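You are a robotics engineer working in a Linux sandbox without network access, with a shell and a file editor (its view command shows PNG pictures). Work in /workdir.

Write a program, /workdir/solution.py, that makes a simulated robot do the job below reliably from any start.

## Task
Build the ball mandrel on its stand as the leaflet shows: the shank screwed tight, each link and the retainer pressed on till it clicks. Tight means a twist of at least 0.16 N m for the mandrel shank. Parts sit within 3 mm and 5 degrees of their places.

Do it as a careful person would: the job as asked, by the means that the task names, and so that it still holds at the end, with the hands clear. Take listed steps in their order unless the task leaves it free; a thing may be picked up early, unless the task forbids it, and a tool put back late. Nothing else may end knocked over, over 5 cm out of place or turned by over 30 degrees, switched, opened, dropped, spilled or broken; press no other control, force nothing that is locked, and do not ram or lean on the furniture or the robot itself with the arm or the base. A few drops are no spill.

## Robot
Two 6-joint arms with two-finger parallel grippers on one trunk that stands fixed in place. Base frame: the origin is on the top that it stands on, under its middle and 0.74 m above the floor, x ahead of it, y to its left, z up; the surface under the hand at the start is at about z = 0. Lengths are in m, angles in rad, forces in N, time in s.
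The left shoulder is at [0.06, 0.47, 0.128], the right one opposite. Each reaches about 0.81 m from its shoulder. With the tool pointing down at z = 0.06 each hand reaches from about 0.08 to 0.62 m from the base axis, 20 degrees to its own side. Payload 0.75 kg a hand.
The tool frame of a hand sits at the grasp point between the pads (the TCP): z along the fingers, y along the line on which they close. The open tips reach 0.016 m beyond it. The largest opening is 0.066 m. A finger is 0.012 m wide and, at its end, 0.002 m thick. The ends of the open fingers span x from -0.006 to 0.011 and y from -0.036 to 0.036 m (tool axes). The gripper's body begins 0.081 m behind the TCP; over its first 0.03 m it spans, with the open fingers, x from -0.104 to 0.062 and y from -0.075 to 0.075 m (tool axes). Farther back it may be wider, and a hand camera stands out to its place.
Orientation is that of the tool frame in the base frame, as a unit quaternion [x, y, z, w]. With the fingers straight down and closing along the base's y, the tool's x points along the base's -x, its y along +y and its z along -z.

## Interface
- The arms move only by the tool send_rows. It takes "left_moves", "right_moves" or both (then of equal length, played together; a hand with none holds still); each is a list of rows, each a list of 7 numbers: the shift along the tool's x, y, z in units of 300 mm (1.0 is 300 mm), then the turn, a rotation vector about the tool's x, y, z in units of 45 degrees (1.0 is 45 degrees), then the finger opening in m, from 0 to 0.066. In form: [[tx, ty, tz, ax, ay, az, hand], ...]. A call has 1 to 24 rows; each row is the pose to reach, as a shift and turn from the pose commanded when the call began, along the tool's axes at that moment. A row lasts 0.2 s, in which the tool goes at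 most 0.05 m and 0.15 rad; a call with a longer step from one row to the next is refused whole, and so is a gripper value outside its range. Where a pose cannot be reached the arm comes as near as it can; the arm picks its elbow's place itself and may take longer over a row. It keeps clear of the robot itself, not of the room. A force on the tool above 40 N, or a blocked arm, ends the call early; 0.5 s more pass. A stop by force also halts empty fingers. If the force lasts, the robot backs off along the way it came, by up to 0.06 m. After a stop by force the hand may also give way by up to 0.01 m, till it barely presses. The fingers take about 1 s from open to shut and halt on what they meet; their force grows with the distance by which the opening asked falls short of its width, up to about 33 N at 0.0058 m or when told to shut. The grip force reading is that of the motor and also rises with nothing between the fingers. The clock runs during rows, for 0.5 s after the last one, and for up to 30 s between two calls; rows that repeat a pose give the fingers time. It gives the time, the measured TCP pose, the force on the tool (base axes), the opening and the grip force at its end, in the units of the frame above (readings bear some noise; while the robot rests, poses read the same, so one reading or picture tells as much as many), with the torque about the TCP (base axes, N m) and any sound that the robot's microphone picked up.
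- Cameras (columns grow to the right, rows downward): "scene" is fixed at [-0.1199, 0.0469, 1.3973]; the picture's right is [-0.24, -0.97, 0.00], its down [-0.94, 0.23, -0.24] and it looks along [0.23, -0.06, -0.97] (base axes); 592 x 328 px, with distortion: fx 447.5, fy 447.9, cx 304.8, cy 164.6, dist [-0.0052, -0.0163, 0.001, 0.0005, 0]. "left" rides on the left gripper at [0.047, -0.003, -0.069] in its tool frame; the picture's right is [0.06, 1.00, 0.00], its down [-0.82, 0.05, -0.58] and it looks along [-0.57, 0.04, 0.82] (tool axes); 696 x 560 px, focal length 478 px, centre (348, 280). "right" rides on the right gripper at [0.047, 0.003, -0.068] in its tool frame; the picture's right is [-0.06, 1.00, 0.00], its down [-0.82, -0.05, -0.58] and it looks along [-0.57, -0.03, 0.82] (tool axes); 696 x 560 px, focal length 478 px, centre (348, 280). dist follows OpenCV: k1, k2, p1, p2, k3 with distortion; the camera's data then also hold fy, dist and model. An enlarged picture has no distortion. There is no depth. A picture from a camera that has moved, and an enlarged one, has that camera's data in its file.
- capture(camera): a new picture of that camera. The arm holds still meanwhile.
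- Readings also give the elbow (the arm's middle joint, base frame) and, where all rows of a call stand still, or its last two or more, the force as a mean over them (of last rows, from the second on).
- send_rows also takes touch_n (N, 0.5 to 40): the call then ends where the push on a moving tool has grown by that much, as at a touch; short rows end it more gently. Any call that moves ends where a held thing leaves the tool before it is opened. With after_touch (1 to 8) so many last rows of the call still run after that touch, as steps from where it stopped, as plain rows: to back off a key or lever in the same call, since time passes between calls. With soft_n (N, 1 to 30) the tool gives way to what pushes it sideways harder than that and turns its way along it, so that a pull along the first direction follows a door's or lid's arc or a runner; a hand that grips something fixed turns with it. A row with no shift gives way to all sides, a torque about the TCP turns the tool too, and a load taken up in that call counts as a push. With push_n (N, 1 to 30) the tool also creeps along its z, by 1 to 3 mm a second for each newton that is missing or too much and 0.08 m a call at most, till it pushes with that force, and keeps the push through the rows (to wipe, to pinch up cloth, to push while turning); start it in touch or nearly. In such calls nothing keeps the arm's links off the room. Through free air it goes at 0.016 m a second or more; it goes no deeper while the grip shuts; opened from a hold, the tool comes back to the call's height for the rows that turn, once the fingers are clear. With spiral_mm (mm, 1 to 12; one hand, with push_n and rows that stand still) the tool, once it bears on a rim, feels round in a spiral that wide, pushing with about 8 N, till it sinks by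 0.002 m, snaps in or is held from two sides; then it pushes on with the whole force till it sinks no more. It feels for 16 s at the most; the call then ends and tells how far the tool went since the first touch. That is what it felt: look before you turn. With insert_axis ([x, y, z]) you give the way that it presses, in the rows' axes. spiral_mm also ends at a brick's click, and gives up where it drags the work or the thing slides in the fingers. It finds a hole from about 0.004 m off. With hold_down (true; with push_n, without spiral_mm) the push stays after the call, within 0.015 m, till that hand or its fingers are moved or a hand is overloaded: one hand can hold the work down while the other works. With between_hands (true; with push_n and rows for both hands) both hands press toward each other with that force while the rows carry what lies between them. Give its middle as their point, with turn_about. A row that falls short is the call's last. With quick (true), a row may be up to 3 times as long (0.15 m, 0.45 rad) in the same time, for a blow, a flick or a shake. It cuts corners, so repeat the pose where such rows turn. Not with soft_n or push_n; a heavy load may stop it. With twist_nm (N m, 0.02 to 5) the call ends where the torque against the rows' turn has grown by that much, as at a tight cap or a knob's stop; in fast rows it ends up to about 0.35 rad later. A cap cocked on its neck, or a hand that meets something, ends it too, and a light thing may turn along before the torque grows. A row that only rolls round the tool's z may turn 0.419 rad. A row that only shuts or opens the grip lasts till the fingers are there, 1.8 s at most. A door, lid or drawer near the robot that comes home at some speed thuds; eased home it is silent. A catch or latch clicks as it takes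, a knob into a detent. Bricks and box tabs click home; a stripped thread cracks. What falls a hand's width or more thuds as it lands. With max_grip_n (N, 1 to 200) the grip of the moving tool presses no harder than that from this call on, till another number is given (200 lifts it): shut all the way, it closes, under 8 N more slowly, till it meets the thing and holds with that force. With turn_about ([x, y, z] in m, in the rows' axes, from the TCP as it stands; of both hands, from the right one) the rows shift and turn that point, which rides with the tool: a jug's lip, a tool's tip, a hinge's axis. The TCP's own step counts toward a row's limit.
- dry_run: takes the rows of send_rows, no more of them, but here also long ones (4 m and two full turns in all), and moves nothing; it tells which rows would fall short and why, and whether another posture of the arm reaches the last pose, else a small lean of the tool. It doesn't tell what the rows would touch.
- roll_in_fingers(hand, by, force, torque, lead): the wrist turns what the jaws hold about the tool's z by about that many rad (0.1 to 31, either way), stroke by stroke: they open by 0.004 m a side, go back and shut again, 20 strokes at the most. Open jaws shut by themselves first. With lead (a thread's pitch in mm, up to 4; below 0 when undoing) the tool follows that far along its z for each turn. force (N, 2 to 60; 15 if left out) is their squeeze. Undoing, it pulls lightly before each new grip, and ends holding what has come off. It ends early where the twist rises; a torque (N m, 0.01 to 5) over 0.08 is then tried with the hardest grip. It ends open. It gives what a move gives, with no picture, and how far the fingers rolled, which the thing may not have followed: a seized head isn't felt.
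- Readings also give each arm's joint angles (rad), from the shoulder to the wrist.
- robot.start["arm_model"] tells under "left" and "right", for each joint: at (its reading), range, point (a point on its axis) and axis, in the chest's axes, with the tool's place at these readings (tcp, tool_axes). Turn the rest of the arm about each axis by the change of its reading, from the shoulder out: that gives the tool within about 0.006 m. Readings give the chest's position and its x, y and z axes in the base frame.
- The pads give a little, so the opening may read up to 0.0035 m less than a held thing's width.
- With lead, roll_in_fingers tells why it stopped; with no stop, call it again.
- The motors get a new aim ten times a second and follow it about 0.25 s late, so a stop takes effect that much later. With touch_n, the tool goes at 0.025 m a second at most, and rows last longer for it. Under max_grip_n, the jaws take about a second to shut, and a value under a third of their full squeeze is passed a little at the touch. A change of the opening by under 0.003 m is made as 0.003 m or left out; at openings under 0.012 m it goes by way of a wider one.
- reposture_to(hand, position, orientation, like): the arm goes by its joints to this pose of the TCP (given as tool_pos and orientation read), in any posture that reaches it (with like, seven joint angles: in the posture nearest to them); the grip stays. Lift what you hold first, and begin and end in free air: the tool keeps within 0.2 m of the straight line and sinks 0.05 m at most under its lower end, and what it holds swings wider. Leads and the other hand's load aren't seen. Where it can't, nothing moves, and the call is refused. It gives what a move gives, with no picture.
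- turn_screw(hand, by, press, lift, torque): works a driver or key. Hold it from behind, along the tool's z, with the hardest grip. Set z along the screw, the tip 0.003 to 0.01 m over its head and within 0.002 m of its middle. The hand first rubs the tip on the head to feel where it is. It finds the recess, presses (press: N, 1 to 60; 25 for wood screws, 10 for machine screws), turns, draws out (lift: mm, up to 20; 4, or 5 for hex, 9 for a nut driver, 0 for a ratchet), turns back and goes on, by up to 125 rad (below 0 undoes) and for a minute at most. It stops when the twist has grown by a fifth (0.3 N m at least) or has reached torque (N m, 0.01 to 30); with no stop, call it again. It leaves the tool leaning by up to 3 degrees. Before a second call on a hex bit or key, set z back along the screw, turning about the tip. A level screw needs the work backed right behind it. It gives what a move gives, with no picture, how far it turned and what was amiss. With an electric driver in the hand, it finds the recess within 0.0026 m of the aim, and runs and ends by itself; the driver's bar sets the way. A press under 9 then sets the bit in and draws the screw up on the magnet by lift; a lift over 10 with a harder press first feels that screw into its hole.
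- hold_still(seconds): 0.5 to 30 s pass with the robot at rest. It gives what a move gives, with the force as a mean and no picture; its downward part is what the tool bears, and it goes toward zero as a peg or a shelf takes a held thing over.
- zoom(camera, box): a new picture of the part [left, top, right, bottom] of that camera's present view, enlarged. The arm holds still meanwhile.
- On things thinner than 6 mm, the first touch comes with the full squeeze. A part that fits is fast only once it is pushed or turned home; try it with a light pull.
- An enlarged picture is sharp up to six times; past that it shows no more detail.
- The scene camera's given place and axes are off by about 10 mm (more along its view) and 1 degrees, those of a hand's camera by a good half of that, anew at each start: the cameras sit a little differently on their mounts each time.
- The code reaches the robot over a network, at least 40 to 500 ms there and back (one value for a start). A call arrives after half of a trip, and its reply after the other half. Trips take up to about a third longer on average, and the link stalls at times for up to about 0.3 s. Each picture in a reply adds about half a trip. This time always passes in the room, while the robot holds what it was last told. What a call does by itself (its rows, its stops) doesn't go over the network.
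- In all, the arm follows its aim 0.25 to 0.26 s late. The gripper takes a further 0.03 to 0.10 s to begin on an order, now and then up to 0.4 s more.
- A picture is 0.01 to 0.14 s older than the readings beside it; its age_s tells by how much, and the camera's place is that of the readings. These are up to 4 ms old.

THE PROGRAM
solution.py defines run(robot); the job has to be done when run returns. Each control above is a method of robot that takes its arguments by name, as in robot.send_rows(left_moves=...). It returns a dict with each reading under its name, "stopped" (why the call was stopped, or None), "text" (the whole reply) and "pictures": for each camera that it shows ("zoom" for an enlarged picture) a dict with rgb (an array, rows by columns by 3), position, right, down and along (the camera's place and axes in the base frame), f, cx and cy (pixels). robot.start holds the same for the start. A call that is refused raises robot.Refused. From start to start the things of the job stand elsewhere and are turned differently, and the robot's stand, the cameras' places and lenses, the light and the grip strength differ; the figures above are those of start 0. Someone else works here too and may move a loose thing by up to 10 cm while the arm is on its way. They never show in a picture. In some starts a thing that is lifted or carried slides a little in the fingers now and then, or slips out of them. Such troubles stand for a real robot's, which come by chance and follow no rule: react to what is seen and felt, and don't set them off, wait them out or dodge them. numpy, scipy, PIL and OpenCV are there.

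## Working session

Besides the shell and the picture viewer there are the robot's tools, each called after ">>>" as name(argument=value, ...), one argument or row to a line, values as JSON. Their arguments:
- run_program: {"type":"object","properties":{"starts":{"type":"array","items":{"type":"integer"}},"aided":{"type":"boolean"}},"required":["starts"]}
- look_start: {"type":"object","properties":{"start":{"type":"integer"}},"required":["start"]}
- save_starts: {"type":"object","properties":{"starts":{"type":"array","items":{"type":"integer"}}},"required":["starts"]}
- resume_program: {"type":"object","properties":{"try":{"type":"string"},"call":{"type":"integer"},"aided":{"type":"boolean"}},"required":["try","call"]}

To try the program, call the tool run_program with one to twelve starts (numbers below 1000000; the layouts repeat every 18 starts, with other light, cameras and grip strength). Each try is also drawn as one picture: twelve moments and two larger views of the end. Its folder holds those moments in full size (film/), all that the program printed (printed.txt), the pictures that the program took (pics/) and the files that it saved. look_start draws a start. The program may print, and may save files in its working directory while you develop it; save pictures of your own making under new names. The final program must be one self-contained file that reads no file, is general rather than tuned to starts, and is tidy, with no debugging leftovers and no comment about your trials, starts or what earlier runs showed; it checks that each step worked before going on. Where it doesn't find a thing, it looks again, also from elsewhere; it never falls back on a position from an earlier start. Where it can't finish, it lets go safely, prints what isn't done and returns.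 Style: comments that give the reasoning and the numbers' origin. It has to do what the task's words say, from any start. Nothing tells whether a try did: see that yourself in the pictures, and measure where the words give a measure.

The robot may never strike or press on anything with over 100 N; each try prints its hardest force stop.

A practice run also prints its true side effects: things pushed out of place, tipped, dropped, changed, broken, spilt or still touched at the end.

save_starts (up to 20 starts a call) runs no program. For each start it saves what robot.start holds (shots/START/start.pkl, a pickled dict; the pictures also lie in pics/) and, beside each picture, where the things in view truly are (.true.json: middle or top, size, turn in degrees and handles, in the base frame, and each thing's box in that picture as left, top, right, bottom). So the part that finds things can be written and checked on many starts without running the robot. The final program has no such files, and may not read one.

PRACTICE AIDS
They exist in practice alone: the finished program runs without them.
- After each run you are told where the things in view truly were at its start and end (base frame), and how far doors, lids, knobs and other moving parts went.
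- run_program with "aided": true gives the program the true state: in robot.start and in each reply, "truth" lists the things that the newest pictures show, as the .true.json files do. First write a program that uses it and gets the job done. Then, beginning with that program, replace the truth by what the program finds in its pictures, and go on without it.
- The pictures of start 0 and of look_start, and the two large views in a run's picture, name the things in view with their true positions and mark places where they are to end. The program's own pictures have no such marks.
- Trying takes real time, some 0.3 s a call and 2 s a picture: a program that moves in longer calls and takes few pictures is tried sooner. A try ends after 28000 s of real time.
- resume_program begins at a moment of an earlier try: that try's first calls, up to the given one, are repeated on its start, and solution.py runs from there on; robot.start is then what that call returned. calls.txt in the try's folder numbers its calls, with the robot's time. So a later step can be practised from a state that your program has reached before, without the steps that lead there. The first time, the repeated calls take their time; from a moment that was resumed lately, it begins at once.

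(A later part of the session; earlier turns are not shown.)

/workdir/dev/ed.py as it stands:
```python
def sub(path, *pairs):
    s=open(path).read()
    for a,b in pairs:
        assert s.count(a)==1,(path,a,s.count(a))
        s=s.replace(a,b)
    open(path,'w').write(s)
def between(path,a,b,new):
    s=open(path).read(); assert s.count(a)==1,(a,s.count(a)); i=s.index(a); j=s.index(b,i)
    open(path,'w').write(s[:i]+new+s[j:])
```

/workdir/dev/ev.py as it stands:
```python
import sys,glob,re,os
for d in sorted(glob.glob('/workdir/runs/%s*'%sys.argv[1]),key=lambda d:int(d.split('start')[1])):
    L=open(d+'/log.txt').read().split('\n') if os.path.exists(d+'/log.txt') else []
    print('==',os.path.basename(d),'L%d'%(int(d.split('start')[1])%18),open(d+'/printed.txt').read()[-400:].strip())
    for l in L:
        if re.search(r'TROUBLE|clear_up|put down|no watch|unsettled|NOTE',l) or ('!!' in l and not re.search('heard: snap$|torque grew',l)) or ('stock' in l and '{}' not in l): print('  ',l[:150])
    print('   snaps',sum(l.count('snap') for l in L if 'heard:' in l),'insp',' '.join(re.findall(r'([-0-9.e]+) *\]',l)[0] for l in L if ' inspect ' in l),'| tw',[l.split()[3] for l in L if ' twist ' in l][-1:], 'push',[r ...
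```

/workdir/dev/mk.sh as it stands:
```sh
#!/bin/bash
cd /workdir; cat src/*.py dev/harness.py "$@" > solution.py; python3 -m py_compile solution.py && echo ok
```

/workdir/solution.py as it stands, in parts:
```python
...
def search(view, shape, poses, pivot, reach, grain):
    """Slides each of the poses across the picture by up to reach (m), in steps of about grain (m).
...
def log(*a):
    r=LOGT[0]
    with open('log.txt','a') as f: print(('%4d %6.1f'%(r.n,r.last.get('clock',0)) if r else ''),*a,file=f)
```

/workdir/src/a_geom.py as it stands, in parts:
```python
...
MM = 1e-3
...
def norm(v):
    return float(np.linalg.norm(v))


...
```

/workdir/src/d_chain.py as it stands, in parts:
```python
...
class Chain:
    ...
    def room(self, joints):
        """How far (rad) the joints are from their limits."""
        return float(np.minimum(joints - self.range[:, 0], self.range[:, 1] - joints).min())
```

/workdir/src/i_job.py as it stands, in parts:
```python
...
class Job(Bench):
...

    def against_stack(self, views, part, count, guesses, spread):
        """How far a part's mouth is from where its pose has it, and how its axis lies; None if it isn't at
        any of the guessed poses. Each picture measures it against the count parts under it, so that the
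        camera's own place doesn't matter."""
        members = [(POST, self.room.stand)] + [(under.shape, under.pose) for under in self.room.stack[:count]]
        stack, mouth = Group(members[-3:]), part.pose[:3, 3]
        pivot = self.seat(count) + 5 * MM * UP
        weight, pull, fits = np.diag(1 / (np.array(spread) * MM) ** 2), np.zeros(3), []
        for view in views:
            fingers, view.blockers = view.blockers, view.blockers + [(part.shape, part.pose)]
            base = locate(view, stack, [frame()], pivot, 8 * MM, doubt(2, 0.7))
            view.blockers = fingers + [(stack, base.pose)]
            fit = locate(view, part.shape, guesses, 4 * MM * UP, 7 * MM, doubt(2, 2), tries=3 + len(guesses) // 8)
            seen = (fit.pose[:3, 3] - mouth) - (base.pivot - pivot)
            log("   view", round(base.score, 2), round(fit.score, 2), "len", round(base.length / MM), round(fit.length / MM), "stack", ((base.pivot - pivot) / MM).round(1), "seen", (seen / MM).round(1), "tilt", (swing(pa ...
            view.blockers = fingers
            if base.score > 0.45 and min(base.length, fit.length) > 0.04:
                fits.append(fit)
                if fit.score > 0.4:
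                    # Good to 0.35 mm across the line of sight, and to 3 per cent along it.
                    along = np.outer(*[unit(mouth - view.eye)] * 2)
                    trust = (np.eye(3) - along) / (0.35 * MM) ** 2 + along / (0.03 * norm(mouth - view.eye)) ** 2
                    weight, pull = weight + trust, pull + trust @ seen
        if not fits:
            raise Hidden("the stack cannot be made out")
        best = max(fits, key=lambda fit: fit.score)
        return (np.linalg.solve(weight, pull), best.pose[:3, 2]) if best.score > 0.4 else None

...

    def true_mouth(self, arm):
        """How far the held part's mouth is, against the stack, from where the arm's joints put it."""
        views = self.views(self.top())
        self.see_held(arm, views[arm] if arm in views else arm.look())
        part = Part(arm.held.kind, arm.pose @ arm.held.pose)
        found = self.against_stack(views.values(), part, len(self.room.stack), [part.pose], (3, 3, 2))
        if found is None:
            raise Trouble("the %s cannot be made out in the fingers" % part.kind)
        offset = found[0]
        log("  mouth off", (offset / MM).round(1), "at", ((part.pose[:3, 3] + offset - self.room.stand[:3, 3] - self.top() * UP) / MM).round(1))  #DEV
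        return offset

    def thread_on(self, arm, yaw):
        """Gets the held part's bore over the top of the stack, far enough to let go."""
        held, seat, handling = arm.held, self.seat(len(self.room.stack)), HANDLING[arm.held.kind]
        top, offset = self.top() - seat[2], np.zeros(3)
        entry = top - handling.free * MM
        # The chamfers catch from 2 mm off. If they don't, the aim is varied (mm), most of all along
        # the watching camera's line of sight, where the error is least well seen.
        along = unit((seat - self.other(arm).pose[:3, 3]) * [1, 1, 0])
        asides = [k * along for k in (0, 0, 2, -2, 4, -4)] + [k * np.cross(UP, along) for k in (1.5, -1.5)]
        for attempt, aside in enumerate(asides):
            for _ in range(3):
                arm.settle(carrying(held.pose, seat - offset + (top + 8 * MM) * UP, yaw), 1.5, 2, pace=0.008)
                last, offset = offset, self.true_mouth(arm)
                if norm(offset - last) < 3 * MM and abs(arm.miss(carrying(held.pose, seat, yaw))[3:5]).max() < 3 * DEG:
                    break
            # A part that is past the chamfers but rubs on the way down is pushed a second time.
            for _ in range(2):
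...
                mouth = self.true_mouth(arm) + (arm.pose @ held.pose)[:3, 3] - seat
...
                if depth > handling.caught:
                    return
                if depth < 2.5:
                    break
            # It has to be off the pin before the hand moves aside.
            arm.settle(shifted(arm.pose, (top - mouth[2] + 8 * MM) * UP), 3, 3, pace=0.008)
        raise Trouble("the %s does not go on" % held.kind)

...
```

```bash
cd /workdir && python3 - <<'E'
import sys; sys.path.insert(0,'dev')
from ed import *
sub('src/i_job.py',
('''                mouth = self.true_mouth(arm) + (arm.pose @ held.pose)[:3, 3] - seat
                depth = (entry - mouth[2]) / MM if norm(mouth[:2]) < 7 * MM else 0
''','''                mouth = self.true_mouth(arm) + (arm.pose @ held.pose)[:3, 3] - seat
                # One that hangs on its rim swivels in the fingers, so the rim's highest point counts.
                rim = mouth[2] + held.shape.radius * norm((arm.pose @ held.pose)[:2, 2])
                depth = (entry - rim) / MM if norm(mouth[:2]) < 7 * MM else 0
'''))
E
bash dev/mk.sh; grep -B7 -A3 "heard: snap" runs/034_start73/log.txt | sed -n 12,24p | cut -c1-150; awk '$1>=345 && $1<=467' runs/034_start67/log.txt | grep -v "^ *[0-9]* *[0-9.]* *\[" | cut -c1-150
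```

```text
ok
--
 490  699.7    view 0.78 0.77 len 121 141 stack [ 0.4  0.7 -0.8] seen [-0.3 -0.8  0.7] tilt [-0.1 -0.1 -0. ]
 490  699.7   mouth off [ 1.4 -1.5 -0.1] at [-0.1  0.6 -4.1]
 490  699.7      [-1.5 -0.5 -5.8  1.   2.4] 9.3 9.3
 491  702.6      [-0.4  1.2 -0.8  0.9  0.6] 8.9 9.3
 492  703.8      [-0.4  1.3 -0.2 -0.   0.5] 8.5 9.3
 493  705.0      [-0.4  1.2 -0.1 -0.1  0.2] 11.9 9.3
 494  706.2      [-0.5  1.1  0.1 -0.5 -0.5] 12.9 9.3
 495  707.4   !! right heard: snap
 495  707.4      [-0.6  1.5  1.5 -0.3 -0.4] 15.1 9.3
 497  707.4   held 0.34 [14.7  1.5 23.1] slant 77.0 side -1.9 w 0.023
 497  707.4    view 0.69 0.92 len 211 133 stack [0.8 2.9 1.9] seen [ 1.9 -5.1 -0.6] tilt [-0.7 -0.7  0. ]
--
 345  527.2 carry steel link 160 0.51 [ 0.79  0.82  1.14  1.21  1.89 -2.04]
 347  531.5   watch left 0.24
 351  534.0   held 0.75 [ 5.9 -0.1 10.2] slant 78.7 side 1.7 w 0.0231
 351  534.0    view 0.67 0.75 len 322 156 stack [ 0.7  0.9 -0.7] seen [ 3.1 -2.9 -3. ] tilt [-1.6 -0.5  0. ]
 351  534.0    view 0.74 0.73 len 63 184 stack [-0.2  1.2  2.7] seen [ 0.5 -1.3 -2.7] tilt [ 0. -0. -0.]
 351  534.0   mouth off [ 2.9 -2.6 -2.9] at [ 1.4 -3.5  6.7]
 358  541.7   held 0.74 [ 5.9 -0.  10. ] slant 78.8 side 1.6 w 0.0231
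 358  541.7    view 0.64 0.79 len 322 156 stack [ 0.7  0.6 -0.8] seen [ 2.7 -2.6 -2.6] tilt [-1.6 -0.6 -0. ]
 358  541.7    view 0.76 0.74 len 55 184 stack [0.1 1.2 2.4] seen [-0.1 -1.2 -2.4] tilt [-0. -0. -0.]
 358  541.7   mouth off [ 2.5 -2.5 -2.6] at [-1.4 -0.   6.8]
 375  562.9   held 0.69 [ 5.9 -0.  10. ] slant 79.2 side 1.6 w 0.0231
 375  562.9    view 0.63 0.77 len 297 157 stack [ 0.5  0.6 -0.9] seen [ 2.7 -2.6 -3.2] tilt [-1.8 -0.4 -0. ]
 375  562.9    view 0.87 0.75 len 33 166 stack [-0.1  0.9  2.7] seen [ 0.  -0.9 -2.7] tilt [0.1 0.1 0. ]
 375  562.9   mouth off [ 1.8  1.2 -1.7] at [-1.3  2.7 -2.1]
 384  573.0   held 0.74 [ 5.9 -0.  10. ] slant 79.3 side 1.7 w 0.0231
 384  573.0    view 0.66 0.78 len 319 154 stack [ 0.4  0.9 -0.8] seen [ 2.6 -3.2 -3.2] tilt [-1.7 -0.5  0. ]
 384  573.0    view 0.68 0.74 len 41 194 stack [0.1 1.2 2.9] seen [-0.1 -1.2 -2.9] tilt [ 0. -0. -0.]
 384  573.0   mouth off [ 2.3 -2.5 -3.1] at [-1.9 -0.3  8.1]
 399  591.2   held 0.74 [ 4.9 -0.3 11.4] slant 77.1 side 2.0 w 0.0231
 399  591.2    view 0.61 0.74 len 277 161 stack [ 0.8 -0.1 -1.6] seen [ 3.7 -0.9 -3.2] tilt [-2.2 -2.2  0. ]
 399  591.2    view 0.73 0.78 len 32 161 stack [0.2 0.8 2.9] seen [ 0.5 -1.3 -3.2] tilt [-0.6 -0.8  0. ]
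 399  591.2   mouth off [ 3.  2. -2.] at [-1.2  4.9 -7.1]
 411  605.2   held 0.75 [ 6.3 -0.1 10.2] slant 79.5 side 2.0 w 0.0231
 411  605.2    view 0.64 0.81 len 318 156 stack [ 0.6  0.6 -1.2] seen [ 3.  -3.2 -2.5] tilt [-1.7 -0.4 -0.1]
 411  605.2    view 0.63 0.75 len 55 195 stack [-0.4  1.6  2.3] seen [ 0.4 -1.6 -2.3] tilt [-0.  0. -0.]
 411  605.2   mouth off [ 2.7 -2.8 -2.4] at [ 0.4 -2.3  7.1]
 430  629.2   held 0.65 [ 4.8 -0.1 12.2] slant 76.3 side 2.3 w 0.0231
 430  629.2    view 0.58 0.73 len 278 162 stack [ 0.8 -0.2 -1.7] seen [ 4.8 -1.9 -3.8] tilt [-2.8 -3.3  0.1]
 430  629.2    view 0.42 0.78 len 40 129 stack [ 2.9 -0.3  4.3] seen [-0.4 -0.7 -5.5] tilt [-1.  -2.4 -0. ]
 430  629.2   mouth off [ 3.9  2.2 -2.2] at [-1.4  5.8 -6.8]
 437  637.1   held 0.78 [ 6.7 -0.  10.1] slant 79.5 side 2.3 w 0.0231
 437  637.1    view 0.64 0.8 len 318 158 stack [ 0.6  0.7 -1.1] seen [ 2.9 -2.7 -2.5] tilt [-1.7 -0.4 -0.1]
 437  637.1    view 0.69 0.78 len 56 186 stack [-0.3  1.2  2.3] seen [ 0.3 -1.2 -2.3] tilt [ 0. -0.  0.]
 437  637.1   mouth off [ 2.7 -2.5 -2.4] at [ 0.8 -2.3  6.5]
 460  665.5   held 0.59 [5.5 0.1 9.1] slant 107.8 side 2.3 w 0.0231
 460  665.5    view 0.58 0.8 len 281 167 stack [ 0.6  0.2 -1.4] seen [ 2.1 -1.1 -2.9] tilt [-0.1 -0.1 -0.1]
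 460  665.5    view 0.81 0.72 len 33 143 stack [0.1 0.7 3. ] seen [-0.1 -0.7 -3. ] tilt [-0.  0. -0.]
 460  665.5   mouth off [ 1.4  1.5 -1.9] at [-0.6  2.8 -3.9]
 467  675.3   held 0.29 [-2.9 -4.   1.4] slant 88.9 side -4.6 w 0.0231
 467  675.3    view 0.53 0.21 len 269 167 stack [ 0.7 -0.2 -1.7] seen [-0.3  4.3 -5.8] tilt [1.6 0.6 0. ]
 467  675.3    view 0.71 0.49 len 26 48 stack [0.6 0.7 2.8] seen [-1.3  1.7 -1.6] tilt [-0.2 -3.6 -0.1]
 467  675.3 TROUBLE the steel link cannot be made out in the fingers
```

```bash
cd /workdir && python3 - <<'E'
import sys; sys.path.insert(0,'dev')
from ed import *
sub('src/i_job.py',
('''    def against_stack(self, views, part, count, guesses, spread):
        """How far a part's mouth is from where its pose has it, and how its axis lies; None if it isn't at
        any of the guessed poses. Each picture measures it against the count parts under it, so that the
        camera's own place doesn't matter."""''','''    def against_stack(self, views, part, count, guesses, spread, expected=(0, 0, 0)):
        """How far a part's mouth is from where its pose has it, and how its axis lies; None if it isn't at
        any of the guessed poses. Each picture measures it against the count parts under it, so that the
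        camera's own place doesn't matter. What no picture tells stays as expected, within spread (mm)."""'''),
('''        weight, pull, fits = np.diag(1 / (np.array(spread) * MM) ** 2), np.zeros(3), []
''','''        weight = np.diag(1 / (np.array(spread) * MM) ** 2)
        pull, fits = weight @ expected, []
'''),
("    def true_mouth(self, arm):","    def true_mouth(self, arm, expected):"),
("len(self.room.stack), [part.pose], (3, 3, 2))","len(self.room.stack), [part.pose], (3, 3, 2), expected)"),
("last, offset = offset, self.true_mouth(arm)","last, offset = offset, self.true_mouth(arm, offset)"),
("mouth = self.true_mouth(arm) + ","mouth = self.true_mouth(arm, offset) + "))
E
bash dev/mk.sh; sed -n '/def thread_on/,/def put_on/p' src/i_job.py
```

```text
ok
    def thread_on(self, arm, yaw):
        """Gets the held part's bore over the top of the stack, far enough to let go."""
        held, seat, handling = arm.held, self.seat(len(self.room.stack)), HANDLING[arm.held.kind]
        top, offset = self.top() - seat[2], np.zeros(3)
        entry = top - handling.free * MM
        # The chamfers catch from 2 mm off. If they don't, the aim is varied (mm), most of all along
        # the watching camera's line of sight, where the error is least well seen.
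        along = unit((seat - self.other(arm).pose[:3, 3]) * [1, 1, 0])
        asides = [k * along for k in (0, 0, 2, -2, 4, -4)] + [k * np.cross(UP, along) for k in (1.5, -1.5)]
        for attempt, aside in enumerate(asides):
            for _ in range(3):
                arm.settle(carrying(held.pose, seat - offset + (top + 8 * MM) * UP, yaw), 1.5, 2, pace=0.008)
                last, offset = offset, self.true_mouth(arm, offset)
                if norm(offset - last) < 3 * MM and abs(arm.miss(carrying(held.pose, seat, yaw))[3:5]).max() < 3 * DEG:
                    break
            # A part that is past the chamfers but rubs on the way down is pushed a second time.
            for _ in range(2):
                self.lower(arm, carrying(held.pose, seat - offset + MM * aside, yaw), entry, 4 + attempt / 2)
                mouth = self.true_mouth(arm, offset) + (arm.pose @ held.pose)[:3, 3] - seat
                # One that hangs on its rim swivels in the fingers, so the rim's highest point counts.
                rim = mouth[2] + held.shape.radius * norm((arm.pose @ held.pose)[:2, 2])
                depth = (entry - rim) / MM if norm(mouth[:2]) < 7 * MM else 0
                if depth > handling.caught:
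                    return
                if depth < 2.5:
                    break
            # It has to be off the pin before the hand moves aside.
            arm.settle(shifted(arm.pose, (top - mouth[2] + 8 * MM) * UP), 3, 3, pace=0.008)
        raise Trouble("the %s does not go on" % held.kind)

    def put_on(self, arm):
```

>>> run_program(
  starts=[77,54,67,86,74,76,78,79,80,81,82,84],
)

```text
start 77: the program ran to its end; ended at 918 s after 579 calls; force stops 0; side effects: none; picture: runs/035_start77/film.png
truly, at the start (base frame, m): mandrel ball middle [0.186, -0.073, 0.009], turned 159.0 degrees; mandrel ball middle [0.138, 0.005, 0.009], turned 123.0 degrees; mandrel ball middle [0.26, 0.279, 0.009], turned 12.0 degrees; mandrel shank middle [0.204, 0.375, 0.019], turned -100.0 degrees; steel mandrel link middle [0.233, -0.176, 0.01], turned 59.0 degrees; black mandrel link middle [0.327, -0.25, 0.01], turned -135.0 degrees; blue ball retainer middle [0.382, -0.026, 0.009], turned 159.0 degrees; leaflet middle [0.614, 0.104, 0.133], turned -83.0 degrees
truly, at the end (base frame, m): mandrel ball middle [0.288, 0.028, 0.141], turned 85.0 degrees; mandrel ball middle [0.288, 0.028, 0.172], turned 48.0 degrees; mandrel ball middle [0.288, 0.028, 0.109], turned -168.0 degrees; mandrel shank middle [0.288, 0.028, 0.084], turned 23.0 degrees; steel mandrel link middle [0.288, 0.028, 0.139], turned -35.0 degrees; black mandrel link middle [0.288, 0.028, 0.171], turned 170.0 degrees; blue ball retainer middle [0.288, 0.028, 0.191], turned 137.0 degrees
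The mandrel is built.

start 54: the program ran to its end; ended at 916 s after 625 calls; force stops 0; side effects: none; picture: runs/035_start54/film.png
truly, at the start (base frame, m): mandrel ball middle [0.378, 0.243, 0.009], turned 76.0 degrees; mandrel ball middle [0.248, 0.221, 0.009], turned -169.0 degrees; mandrel ball middle [0.172, 0.333, 0.009], turned -177.0 degrees; mandrel shank middle [0.141, 0.006, 0.019], turned 127.0 degrees; steel mandrel link middle [0.39, -0.117, 0.01], turned -103.0 degrees; black mandrel link middle [0.383, -0.007, 0.01], turned -112.0 degrees; blue ball retainer middle [0.127, -0.337, 0.009], turned -135.0 degrees; leaflet middle [0.633, 0.098, 0.133], turned -95.0 degrees
truly, at the end (base frame, m): mandrel ball middle [0.288, 0.028, 0.172], turned -150.0 degrees; mandrel ball middle [0.288, 0.028, 0.141], turned -19.0 degrees; mandrel ball middle [0.288, 0.027, 0.109], turned -27.0 degrees; mandrel shank middle [0.288, 0.028, 0.084], turned 73.0 degrees; steel mandrel link middle [0.288, 0.028, 0.139], turned -38.0 degrees; black mandrel link middle [0.288, 0.028, 0.171], turned -36.0 degrees; blue ball retainer middle [0.288, 0.028, 0.191], turned 16.0 degrees
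The mandrel is built.

start 67: the program ran to its end; ended at 1087 s after 722 calls; force stops 0; side effects: none; picture: runs/035_start67/film.png
truly, at the start (base frame, m): mandrel ball middle [0.159, 0.168, 0.009], turned -146.0 degrees; mandrel ball middle [0.353, 0.283, 0.009], turned -102.0 degrees; mandrel ball middle [0.329, 0.194, 0.009], turned 38.0 degrees; mandrel shank middle [0.147, -0.13, 0.019], turned 46.0 degrees; steel mandrel link middle [0.31, -0.2, 0.01], turned -132.0 degrees; black mandrel link middle [0.208, 0.054, 0.01], turned 3.0 degrees; blue ball retainer middle [0.375, -0.009, 0.009], turned 108.0 degrees; leaflet middle [0.59, -0.13, 0.133], turned -86.0 degrees
truly, at the end (base frame, m): mandrel ball middle [0.238, -0.022, 0.141], turned -166.0 degrees; mandrel ball middle [0.238, -0.022, 0.109], turned 23.0 degrees; mandrel ball middle [0.238, -0.022, 0.172], turned -179.0 degrees; mandrel shank middle [0.238, -0.022, 0.084], turned -19.0 degrees; black mandrel link middle [0.238, -0.022, 0.171], turned -30.0 degrees; blue ball retainer middle [0.238, -0.022, 0.191], turned 99.0 degrees
The mandrel is built.

start 86: the program ran to its end; ended at 871 s after 623 calls; force stops 0; side effects: none; picture: runs/035_start86/film.png
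truly, at the start (base frame, m): mandrel ball middle [0.452, -0.143, 0.009], turned 170.0 degrees; mandrel ball middle [0.409, 0.124, 0.009], turned 146.0 degrees; mandrel ball middle [0.505, -0.309, 0.009], turned 165.0 degrees; mandrel shank middle [0.553, -0.069, 0.019], turned 38.0 degrees; steel mandrel link middle [0.45, 0.251, 0.01], turned 0.0 degrees; black mandrel link middle [0.434, 0.302, 0.01], turned 13.0 degrees; blue ball retainer middle [0.316, 0.124, 0.009], turned 141.0 degrees; leaflet middle [0.18, 0.048, 0.133], turned 90.0 degrees
truly, at the end (base frame, m): mandrel ball middle [0.412, -0.028, 0.141], turned 133.0 degrees; mandrel ball middle [0.412, -0.028, 0.172], turned -113.0 degrees; mandrel ball middle [0.412, -0.028, 0.109], turned -116.0 degrees; mandrel shank middle [0.412, -0.028, 0.084], turned 7.0 degrees; steel mandrel link middle [0.412, -0.028, 0.139], turned 62.0 degrees; black mandrel link middle [0.412, -0.028, 0.171], turned 60.0 degrees; blue ball retainer middle [0.412, -0.028, 0.191], turned 116.0 degrees
The mandrel is built.

start 74: the program ran to its end; ended at 809 s after 550 calls; force stops 0; side effects: none; picture: runs/035_start74/film.png
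truly, at the start (base frame, m): mandrel ball middle [0.355, 0.076, 0.009], turned 34.0 degrees; mandrel ball middle [0.207, 0.096, 0.009], turned -163.0 degrees; mandrel ball middle [0.378, 0.219, 0.009], turned 141.0 degrees; mandrel shank middle [0.304, -0.203, 0.019], turned 27.0 degrees; steel mandrel link middle [0.266, 0.073, 0.01], turned -63.0 degrees; black mandrel link middle [0.386, -0.116, 0.01], turned 126.0 degrees; blue ball retainer middle [0.177, -0.019, 0.009], turned 170.0 degrees; leaflet middle [0.54, -0.09, 0.133], turned -88.0 degrees
truly, at the end (base frame, m): mandrel ball middle [0.288, -0.072, 0.172], turned -26.0 degrees; mandrel ball middle [0.288, -0.072, 0.109], turned 124.0 degrees; mandrel ball middle [0.288, -0.072, 0.141], turned 40.0 degrees; mandrel shank middle [0.288, -0.072, 0.084], turned 120.0 degrees; steel mandrel link middle [0.288, -0.072, 0.139], turned -49.0 degrees; black mandrel link middle [0.288, -0.072, 0.171], turned -26.0 degrees; blue ball retainer middle [0.288, -0.072, 0.191], turned -151.0 degrees
The mandrel is built.

start 76: the program ran to its end; ended at 818 s after 528 calls; force stops 0; side effects: none; picture: runs/035_start76/film.png
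truly, at the start (base frame, m): mandrel ball middle [0.081, -0.164, 0.009], turned 18.0 degrees; mandrel ball middle [0.075, -0.248, 0.009], turned -23.0 degrees; mandrel ball middle [0.22, 0.05, 0.009], turned 26.0 degrees; mandrel shank middle [0.222, 0.25, 0.019], turned 1.0 degrees; steel mandrel link middle [0.011, 0.286, 0.01], turned -60.0 degrees; black mandrel link middle [0.12, 0.197, 0.01], turned -159.0 degrees; blue ball retainer middle [0.137, 0.353, 0.009], turned 171.0 degrees
truly, at the end (base frame, m): mandrel ball middle [0.112, 0.072, 0.141], turned 174.0 degrees; mandrel ball middle [0.112, 0.072, 0.109], turned 133.0 degrees; mandrel ball middle [0.112, 0.072, 0.172], turned 82.0 degrees; mandrel shank middle [0.112, 0.072, 0.084], turned 11.0 degrees; steel mandrel link middle [0.112, 0.072, 0.139], turned 1.0 degrees; black mandrel link middle [0.112, 0.072, 0.171], turned 22.0 degrees; blue ball retainer middle [0.112, 0.072, 0.191], turned 2.0 degrees
The mandrel is built.

start 78: the program ran to its end; ended at 930 s after 524 calls; force stops 0; side effects: none; picture: runs/035_start78/film.png
truly, at the start (base frame, m): mandrel ball middle [0.243, 0.119, 0.009], turned -24.0 degrees; mandrel ball middle [0.312, 0.072, 0.009], turned -55.0 degrees; mandrel ball middle [0.427, 0.029, 0.009], turned -152.0 degrees; mandrel shank middle [0.124, 0.058, 0.019], turned 143.0 degrees; steel mandrel link middle [0.389, -0.18, 0.01], turned -56.0 degrees; black mandrel link middle [0.189, -0.109, 0.01], turned 101.0 degrees; blue ball retainer middle [0.054, -0.129, 0.009], turned -117.0 degrees; leaflet middle [0.594, -0.189, 0.133], turned -97.0 degrees
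truly, at the end (base frame, m): mandrel ball middle [0.288, -0.072, 0.109], turned -95.0 degrees; mandrel ball middle [0.288, -0.072, 0.172], turned -125.0 degrees; mandrel ball middle [0.288, -0.072, 0.141], turned -152.0 degrees; mandrel shank middle [0.288, -0.072, 0.084], turned -178.0 degrees; steel mandrel link middle [0.288, -0.072, 0.139], turned -25.0 degrees; black mandrel link middle [0.288, -0.072, 0.171], turned 142.0 degrees; blue ball retainer middle [0.288, -0.072, 0.191], turned 76.0 degrees
The mandrel is built.

start 79: the program ran to its end; ended at 837 s after 597 calls; force stops 0; side effects: none; picture: runs/035_start79/film.png
truly, at the start (base frame, m): mandrel ball middle [0.403, 0.304, 0.009], turned -71.0 degrees; mandrel ball middle [0.323, 0.053, 0.009], turned -154.0 degrees; mandrel ball middle [0.411, 0.196, 0.009], turned -144.0 degrees; mandrel shank middle [0.172, -0.177, 0.019], turned -90.0 degrees; steel mandrel link middle [0.285, -0.186, 0.01], turned 17.0 degrees; black mandrel link middle [0.237, -0.266, 0.01], turned -172.0 degrees; blue ball retainer middle [0.415, -0.33, 0.009], turned 114.0 degrees; leaflet middle [0.612, 0.048, 0.133], turned -77.0 degrees
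truly, at the end (base frame, m): mandrel ball middle [0.288, -0.072, 0.109], turned 114.0 degrees; mandrel ball middle [0.288, -0.072, 0.172], turned 137.0 degrees; mandrel ball middle [0.288, -0.073, 0.141], turned 117.0 degrees; mandrel shank middle [0.288, -0.072, 0.084], turned -20.0 degrees; steel mandrel link middle [0.288, -0.072, 0.139], turned 146.0 degrees; black mandrel link middle [0.288, -0.072, 0.171], turned 149.0 degrees; blue ball retainer middle [0.288, -0.072, 0.191], turned -6.0 degrees
The mandrel is built.

start 80: the program ran to its end; ended at 1053 s after 584 calls; force stops 0; side effects: none; picture: runs/035_start80/film.png
truly, at the start (base frame, m): mandrel ball middle [0.383, 0.201, 0.009], turned -112.0 degrees; mandrel ball middle [0.32, 0.112, 0.009], turned 90.0 degrees; mandrel ball middle [0.133, 0.167, 0.009], turned 134.0 degrees; mandrel shank middle [0.112, -0.09, 0.019], turned 170.0 degrees; steel mandrel link middle [0.158, -0.179, 0.01], turned -73.0 degrees; black mandrel link middle [0.355, -0.2, 0.01], turned -30.0 degrees; blue ball retainer middle [0.443, -0.202, 0.009], turned 120.0 degrees; leaflet middle [0.576, 0.056, 0.133], turned -89.0 degrees
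truly, at the end (base frame, m): mandrel ball middle [0.288, -0.072, 0.141], turned -78.0 degrees; mandrel ball middle [0.288, -0.072, 0.172], turned 140.0 degrees; mandrel ball middle [0.288, -0.072, 0.109], turned -56.0 degrees; mandrel shank middle [0.288, -0.072, 0.084], turned 164.0 degrees; steel mandrel link middle [0.288, -0.072, 0.139], turned -14.0 degrees; black mandrel link middle [0.288, -0.072, 0.171], turned 149.0 degrees; blue ball retainer middle [0.288, -0.072, 0.191], turned 90.0 degrees
The mandrel is built.

start 81: the program ran to its end; ended at 840 s after 570 calls; force stops 0; side effects: none; picture: runs/035_start81/film.png
truly, at the start (base frame, m): mandrel ball middle [0.05, 0.172, 0.009], turned 120.0 degrees; mandrel ball middle [0.09, 0.286, 0.009], turned -95.0 degrees; mandrel ball middle [0.119, 0.168, 0.009], turned -83.0 degrees; mandrel shank middle [0.139, -0.021, 0.019], turned 120.0 degrees; steel mandrel link middle [0.26, -0.082, 0.01], turned 134.0 degrees; black mandrel link middle [0.26, -0.002, 0.01], turned 46.0 degrees; blue ball retainer middle [0.127, -0.161, 0.009], turned -96.0 degrees; leaflet middle [0.556, -0.057, 0.133], turned -106.0 degrees
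truly, at the end (base frame, m): mandrel ball middle [0.238, 0.078, 0.141], turned -46.0 degrees; mandrel ball middle [0.238, 0.078, 0.109], turned 151.0 degrees; mandrel ball middle [0.238, 0.078, 0.172], turned 131.0 degrees; mandrel shank middle [0.238, 0.078, 0.084], turned -41.0 degrees; steel mandrel link middle [0.238, 0.078, 0.139], turned -42.0 degrees; black mandrel link middle [0.238, 0.078, 0.171], turned -5.0 degrees; blue ball retainer middle [0.238, 0.078, 0.191], turned 52.0 degrees
The mandrel is built.

start 82: the program ran to its end; ended at 933 s after 559 calls; force stops 0; side effects: none; picture: runs/035_start82/film.png
truly, at the start (base frame, m): mandrel ball middle [0.085, 0.224, 0.009], turned 128.0 degrees; mandrel ball middle [0.005, 0.091, 0.009], turned 146.0 degrees; mandrel ball middle [0.224, 0.112, 0.009], turned -123.0 degrees; mandrel shank middle [0.331, 0.256, 0.019], turned 132.0 degrees; steel mandrel link middle [0.183, -0.208, 0.01], turned -54.0 degrees; black mandrel link middle [0.148, -0.266, 0.01], turned 175.0 degrees; blue ball retainer middle [0.295, -0.202, 0.009], turned -25.0 degrees; leaflet middle [0.476, -0.078, 0.133], turned -95.0 degrees
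truly, at the end (base frame, m): mandrel ball middle [0.188, -0.072, 0.109], turned -24.0 degrees; mandrel ball middle [0.188, -0.072, 0.172], turned 111.0 degrees; mandrel ball middle [0.188, -0.072, 0.141], turned 22.0 degrees; mandrel shank middle [0.188, -0.072, 0.084], turned 25.0 degrees; steel mandrel link middle [0.188, -0.072, 0.139], turned -5.0 degrees; black mandrel link middle [0.188, -0.072, 0.171], turned -6.0 degrees; blue ball retainer middle [0.188, -0.072, 0.191], turned 151.0 degrees
The mandrel is built.

start 84: the program ran to its end; ended at 881 s after 573 calls; force stops 0; side effects: none; picture: runs/035_start84/film.png
truly, at the start (base frame, m): mandrel ball middle [0.255, 0.24, 0.009], turned 49.0 degrees; mandrel ball middle [0.376, -0.154, 0.009], turned -152.0 degrees; mandrel ball middle [0.407, 0.252, 0.009], turned -46.0 degrees; mandrel shank middle [0.18, 0.095, 0.019], turned -139.0 degrees; steel mandrel link middle [0.384, 0.104, 0.01], turned -4.0 degrees; black mandrel link middle [0.252, -0.152, 0.01], turned 15.0 degrees; blue ball retainer middle [0.072, -0.266, 0.009], turned 17.0 degrees; leaflet middle [0.625, 0.05, 0.133], turned -87.0 degrees
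truly, at the end (base frame, m): mandrel ball middle [0.288, 0.028, 0.109], turned -161.0 degrees; mandrel ball middle [0.288, 0.028, 0.172], turned -91.0 degrees; mandrel ball middle [0.288, 0.028, 0.141], turned -137.0 degrees; mandrel shank middle [0.288, 0.028, 0.084], turned 21.0 degrees; steel mandrel link middle [0.288, 0.028, 0.139], turned -149.0 degrees; black mandrel link middle [0.288, 0.028, 0.171], turned 171.0 degrees; blue ball retainer middle [0.288, 0.028, 0.191], turned -163.0 degrees
The mandrel is built.
```

```bash
cd /workdir && mkdir -p keep/src_035 && cp src/*.py keep/src_035/ && cp solution.py keep/sol_035.py; python3 dev/ev.py 035 | grep -v unsettled | cut -c1-150; python3 - <<'E'
import glob,re,numpy as np
for d in sorted(glob.glob('/workdir/runs/035*')):
    kind=None; out=[]
    for l in open(d+'/log.txt'):
        m=re.search(r'carry (\w+)',l)
        if m: kind=m.group(1); out.append([kind,[]])
        m=re.search(r'mouth off \[(.*?)\] at \[(.*?)\]',l)
        if m: out[-1][1].append((np.array(m.group(1).split(),float),np.array(m.group(2).split(),float)))
    print(d[-7:],' '.join('%s:%d(%.1f)'%(k[:2],len(v),np.hypot(*v[-1][0][:2])) for k,v in out if v))
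E
```

```text
== 035_start54 L0 The mandrel is built.
     69  135.5   !! right stopped in row 6 (right hand): the held thing left the tool; the commanded pose is now the measured one
     69  135.5 TROUBLE the shank slipped out of the fingers
   snaps 3 insp 7.06 0.15 -0.21 1.16 -0.1 -0.16 0.93 -0.68 -0.01 1.72 0.19 | tw ['0.3'] push ['18.1', '15.1', '28.3']
== 035_start67 L13 The mandrel is built.
    254  411.2 TROUBLE the ball sat askew
    256  415.5 put down ball [ 0.12  -0.108  0.021] 5
    345  538.4   !! right heard: thud | stopped in row 6 (right hand): the held thing left the tool; the commanded pose is now the measured one
    345  538.4 TROUBLE the steel link slipped out of the fingers
    496  758.2 put down black link [ 0.094 -0.103  0.021] 103
   snaps 3 insp 7.3 0.05 9.96 -0.09 1.24 0.06 -0.3 1.09 -0.91 -0.45 1.61 0.11 | tw ['0.46'] push ['12.9', '16.7', '23.8']
== 035_start74 L2 The mandrel is built.
   snaps 3 insp 7.12 0.19 -0.03 1.18 -0.02 -0.22 1.17 -0.49 -0.19 2.05 0.13 | tw ['0.57'] push ['20.6', '15.5', '15.8']
== 035_start76 L4 The mandrel is built.
   snaps 3 insp 7.05 0.09 -0.22 1.2 0.14 0. 1.43 -0.37 -0.46 1.66 0.1 | tw ['0.31'] push ['16.6', '17.1', '26.5']
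== 035_start77 L5 The mandrel is built.
   snaps 3 insp 7.17 0.04 -0.41 1.31 -0.24 -0.13 0.63 -0.49 -0.22 1.65 0.2 | tw ['0.28'] push ['24.2', '24.7', '19.8']
== 035_start78 L6 The mandrel is built.
   snaps 3 insp 7.15 0.19 0.01 1.08 0.04 -0.15 0.81 -0.64 -0.47 1.63 0.17 | tw ['0.49'] push ['23.2', '15.8', '20.0']
== 035_start79 L7 The mandrel is built.
   snaps 3 insp 7.07 0.06 -0.04 1.11 -0.01 -0.18 1.24 -0.35 -0.27 1.75 0.08 | tw ['0.49'] push ['15.3', '21.7', '24.1']
== 035_start80 L8 The mandrel is built.
   snaps 3 insp 7.13 -0.03 -0.21 1.13 -0.02 -0.34 1.33 -0.48 -0.1 1.95 0.03 | tw ['0.28'] push ['21.5', '17.1', '18.6']
== 035_start81 L9 The mandrel is built.
    155  269.5 TROUBLE the ball is no longer where it was
    356  543.2 put down black link [ 0.22  -0.074  0.02 ] 103
   snaps 3 insp 7.03 0.29 0.19 1.41 0.04 -0.12 1.04 -0.6 -0.22 1.8 0.43 | tw ['0.47'] push ['22.6', '15.3', '29.7']
== 035_start82 L10 The mandrel is built.
    173  331.5   !! left stopped in row 5 (left hand): the held thing left the tool; the commanded pose is now the measured one
    173  331.5 TROUBLE the ball slipped out of the fingers
   snaps 3 insp 7.17 0.14 0.04 1.22 0.19 0.03 1.23 -0.28 -0.17 1.67 0.35 | tw ['0.32'] push ['13.7', '18.9', '17.4']
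== 035_start84 L12 The mandrel is built.
    428  670.4 TROUBLE the ball is no longer where it was
   snaps 3 insp 7.12 0.1 -0.2 1.35 -0.18 -0.12 1.09 -0.41 -0.22 1.83 -0.01 | tw ['0.29'] push ['13.8', '18.9', '27.1']
== 035_start86 L14 The mandrel is built.
     51   88.5 TROUBLE the shank is no longer where it was
     76  126.8 put down shank [ 0.375 -0.239  0.026] 90
   snaps 3 insp 7.03 0.36 -0.19 1.14 -0.4 -0.39 1.32 -0.72 -0.22 1.65 0.27 | tw ['0.31'] push ['21.9', '17.1', '23.4']
start54 sh:6(0.4) ba:2(2.4) st:2(3.1) ba:2(2.0) bl:2(1.8) ba:2(1.6) re:2(1.1)
start67 sh:2(0.8) ba:2(0.6) ba:2(0.9) st:3(4.7) ba:2(1.6) bl:3(1.9) ba:2(1.4) re:2(0.5)
start74 sh:2(0.2) ba:2(1.6) st:2(1.4) ba:2(1.7) bl:2(3.6) ba:2(1.4) re:2(0.9)
start76 sh:2(1.3) ba:2(1.9) st:2(2.2) ba:2(1.5) bl:2(3.3) ba:2(1.8) re:3(2.2)
start77 sh:2(1.2) ba:2(1.7) st:2(6.2) ba:2(1.7) bl:2(0.5) ba:2(1.6) re:3(0.6)
start78 sh:2(0.3) ba:2(1.9) st:2(1.1) ba:2(2.1) bl:2(2.7) ba:2(2.0) re:2(0.6)
start79 sh:2(1.1) ba:2(2.7) st:2(1.4) ba:2(2.6) bl:2(1.1) ba:2(2.6) re:3(2.8)
start80 sh:4(0.6) ba:2(1.6) st:5(2.6) ba:2(1.8) bl:2(0.1) ba:2(1.9) re:2(1.8)
start81 sh:2(1.4) ba:2(2.1) st:2(5.0) ba:2(1.8) bl:2(3.3) ba:2(1.8) re:2(1.9)
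start82 sh:2(1.2) ba:2(1.3) st:2(1.3) ba:2(1.1) bl:2(2.8) ba:2(1.0) re:2(0.9)
start84 sh:2(0.5) ba:2(2.3) st:2(6.3) ba:3(2.2) bl:2(1.0) ba:2(1.8) re:2(0.4)
start86 sh:2(0.1) ba:2(2.2) st:3(4.3) ba:2(1.8) bl:3(3.5) ba:3(2.3) re:2(0.4)
```

```bash
cd /workdir && ls && wc -l src/*.py && grep -n "#DEV" src/*.py | head -150
```

```text
__pycache__
dev
keep
pics
runs
shots
solution.py
src
start0
tmp
   111 src/a_geom.py
   195 src/b_shapes.py
   208 src/c_vision.py
    66 src/d_chain.py
   252 src/e_arm.py
   150 src/f_room.py
   168 src/g_find.py
   152 src/h_job.py
   683 src/i_job.py
  1985 total
src/e_arm.py:115:            if self.cut_short or reply.get("heard"): log("  !!", self.name, short(reply))  #DEV
src/e_arm.py:194:        log("  unsettled", fmt(miss), level, height)  #DEV
src/g_find.py:159:                    seen = tint(view, SHAPES[kind], fit.pose)  #DEV
src/g_find.py:160:    if found: log("  identified", found.kind, round(least, 2), found.middle.round(3), round(found.tilt / DEG), np.round(seen, 2))  #DEV
src/h_job.py:60:            log("leaflet", round(leaflet[0], 2), leaflet[1][:2, 3].round(3), round(bearing(leaflet[1][:3, 0]) / DEG))  #DEV
src/h_job.py:67:                    log("stand", round(fit.score, 2), fit.pose[:3, 3].round(3), np.round(tint(close, STAND, fit.pose), 2)); snap("stand", close, (STAND, fit.pose))  #DEV
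src/h_job.py:99:                log(arm.name, "stand", round(fit.score, 2), tried[-1].round(2), fmt(gap(fit.pose, room.stand))); snap("cal", view, (STAND, fit.pose))  #DEV
src/h_job.py:103:        log(arm.name, "errors", (arm.errors / DEG).round(1), len(postures), room.stand[:2, 3])  #DEV
src/h_job.py:113:        log("scene", round(fit.score, 2), fmt(gap(fit.pose, self.room.stand)))  #DEV
src/h_job.py:144:                    snap("spot", view, *([(part.shape, part.pose)] if part else []))  #DEV
src/h_job.py:150:        log("stock; missing", dict(missing()))  #DEV
src/i_job.py:140:        log("  loose", round(fit.score, 2), fmt(gap(fit.pose, before.pose))[:3], round(light, 2), round(warmth, 2)); snap("loose", view, (part.shape, fit.pose))  #DEV
src/i_job.py:162:        log("  held", round(fit.score, 2), (put(seen, pivot) / MM).round(1), "slant", round(slant(seen) / DEG, 1), "side", round(seen[1, 2] / DEG, 1), "w", arm.opening); snap("held", view, (held.shape, fit.pose))  #DEV
src/i_job.py:186:        log("pick", part.kind, arm.name, "slant", round(slant(inv(grasp.hold)) / DEG), "cost", round(grasp.cost, 2), "open", round(grasp.opening, 3), at.round(2), part.middle.round(3))  #DEV
src/i_job.py:201:        log("  shut", arm.opening, fmt(gap(part.pose @ grasp.hold, arm.pose)), round(arm.pushing, 1))  #DEV
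src/i_job.py:231:            log("    ", fmt(miss)[:5], round(arm.pushing, 1), round(friction, 1))  #DEV
src/i_job.py:267:        log("put down", held.kind, pose[:3, 3].round(3), round(tilt(pitch) / DEG))  #DEV
src/i_job.py:317:                log("  watch", arm.name, round(_, 2))  #DEV
src/i_job.py:319:        log("  no watch")  #DEV
src/i_job.py:349:            log("   view", round(base.score, 2), round(fit.score, 2), "len", round(base.length / MM), round(fit.length / MM), "stack", ((base.pivot - pivot) / MM).round(1), "seen", (seen / MM).round(1), "tilt", (swing(part.pose[:3, 2], fit.pose[:3, 2]) / DEG).round(1)); snap("stack", view, (stack, base.pose), (part.shape, fit.pose))  #DEV
src/i_job.py:383:                    log("  inspect", part.kind, round(np.arccos(axis[2]) / DEG), (offset / MM).round(2))  #DEV
src/i_job.py:403:        log("  mouth off", (offset / MM).round(1), "at", ((part.pose[:3, 3] + offset - self.room.stand[:3, 3] - self.top() * UP) / MM).round(1))  #DEV
src/i_job.py:445:        log("carry", held.kind, round(yaw / DEG), round(_, 2), down.round(2))  #DEV
src/i_job.py:486:        log("above", part.kind, arm.name, round(yaw / DEG), round(lean / DEG), round(_, 2), down.round(2))  #DEV
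src/i_job.py:493:            log("  top", round(fit.score, 2), fmt(gap(fit.pose, part.pose))[:5]); snap("top", view, (part.shape, fit.pose))  #DEV
src/i_job.py:533:            log("   twist", round(twists[-1], 2), round(arm.rolled, 3), arm.opening)  #DEV
src/i_job.py:550:        log("screw", round(end, 2), round(beginning, 2), np.round(readings, 2))  #DEV
src/i_job.py:565:            log("  stroke", round(arm.rolled, 2), fmt(gap(goal, arm.pose))[:3], round(arm.twisting, 2), tight)  #DEV
src/i_job.py:606:            log("   push", fmt(miss)[:5], round(arm.pushing, 1), arm.wrench[:3].round(1), arm.heard)  #DEV
src/i_job.py:650:                log("  clear_up:", trouble)  #DEV
src/i_job.py:659:                for arm in self.arms: checkpoint(self, "on%d" % self.done) if arm.side > 0 else 0  #DEV
src/i_job.py:662:                checkpoint(self, "done%d" % self.done)  #DEV
src/i_job.py:664:                log("TROUBLE", trouble)  #DEV
src/i_job.py:672:    robot = Spy(robot); _register()  #DEV
src/i_job.py:676:        checkpoint(job, "prepared")  #DEV
src/i_job.py:682:    finally: dump(robot)  #DEV
```

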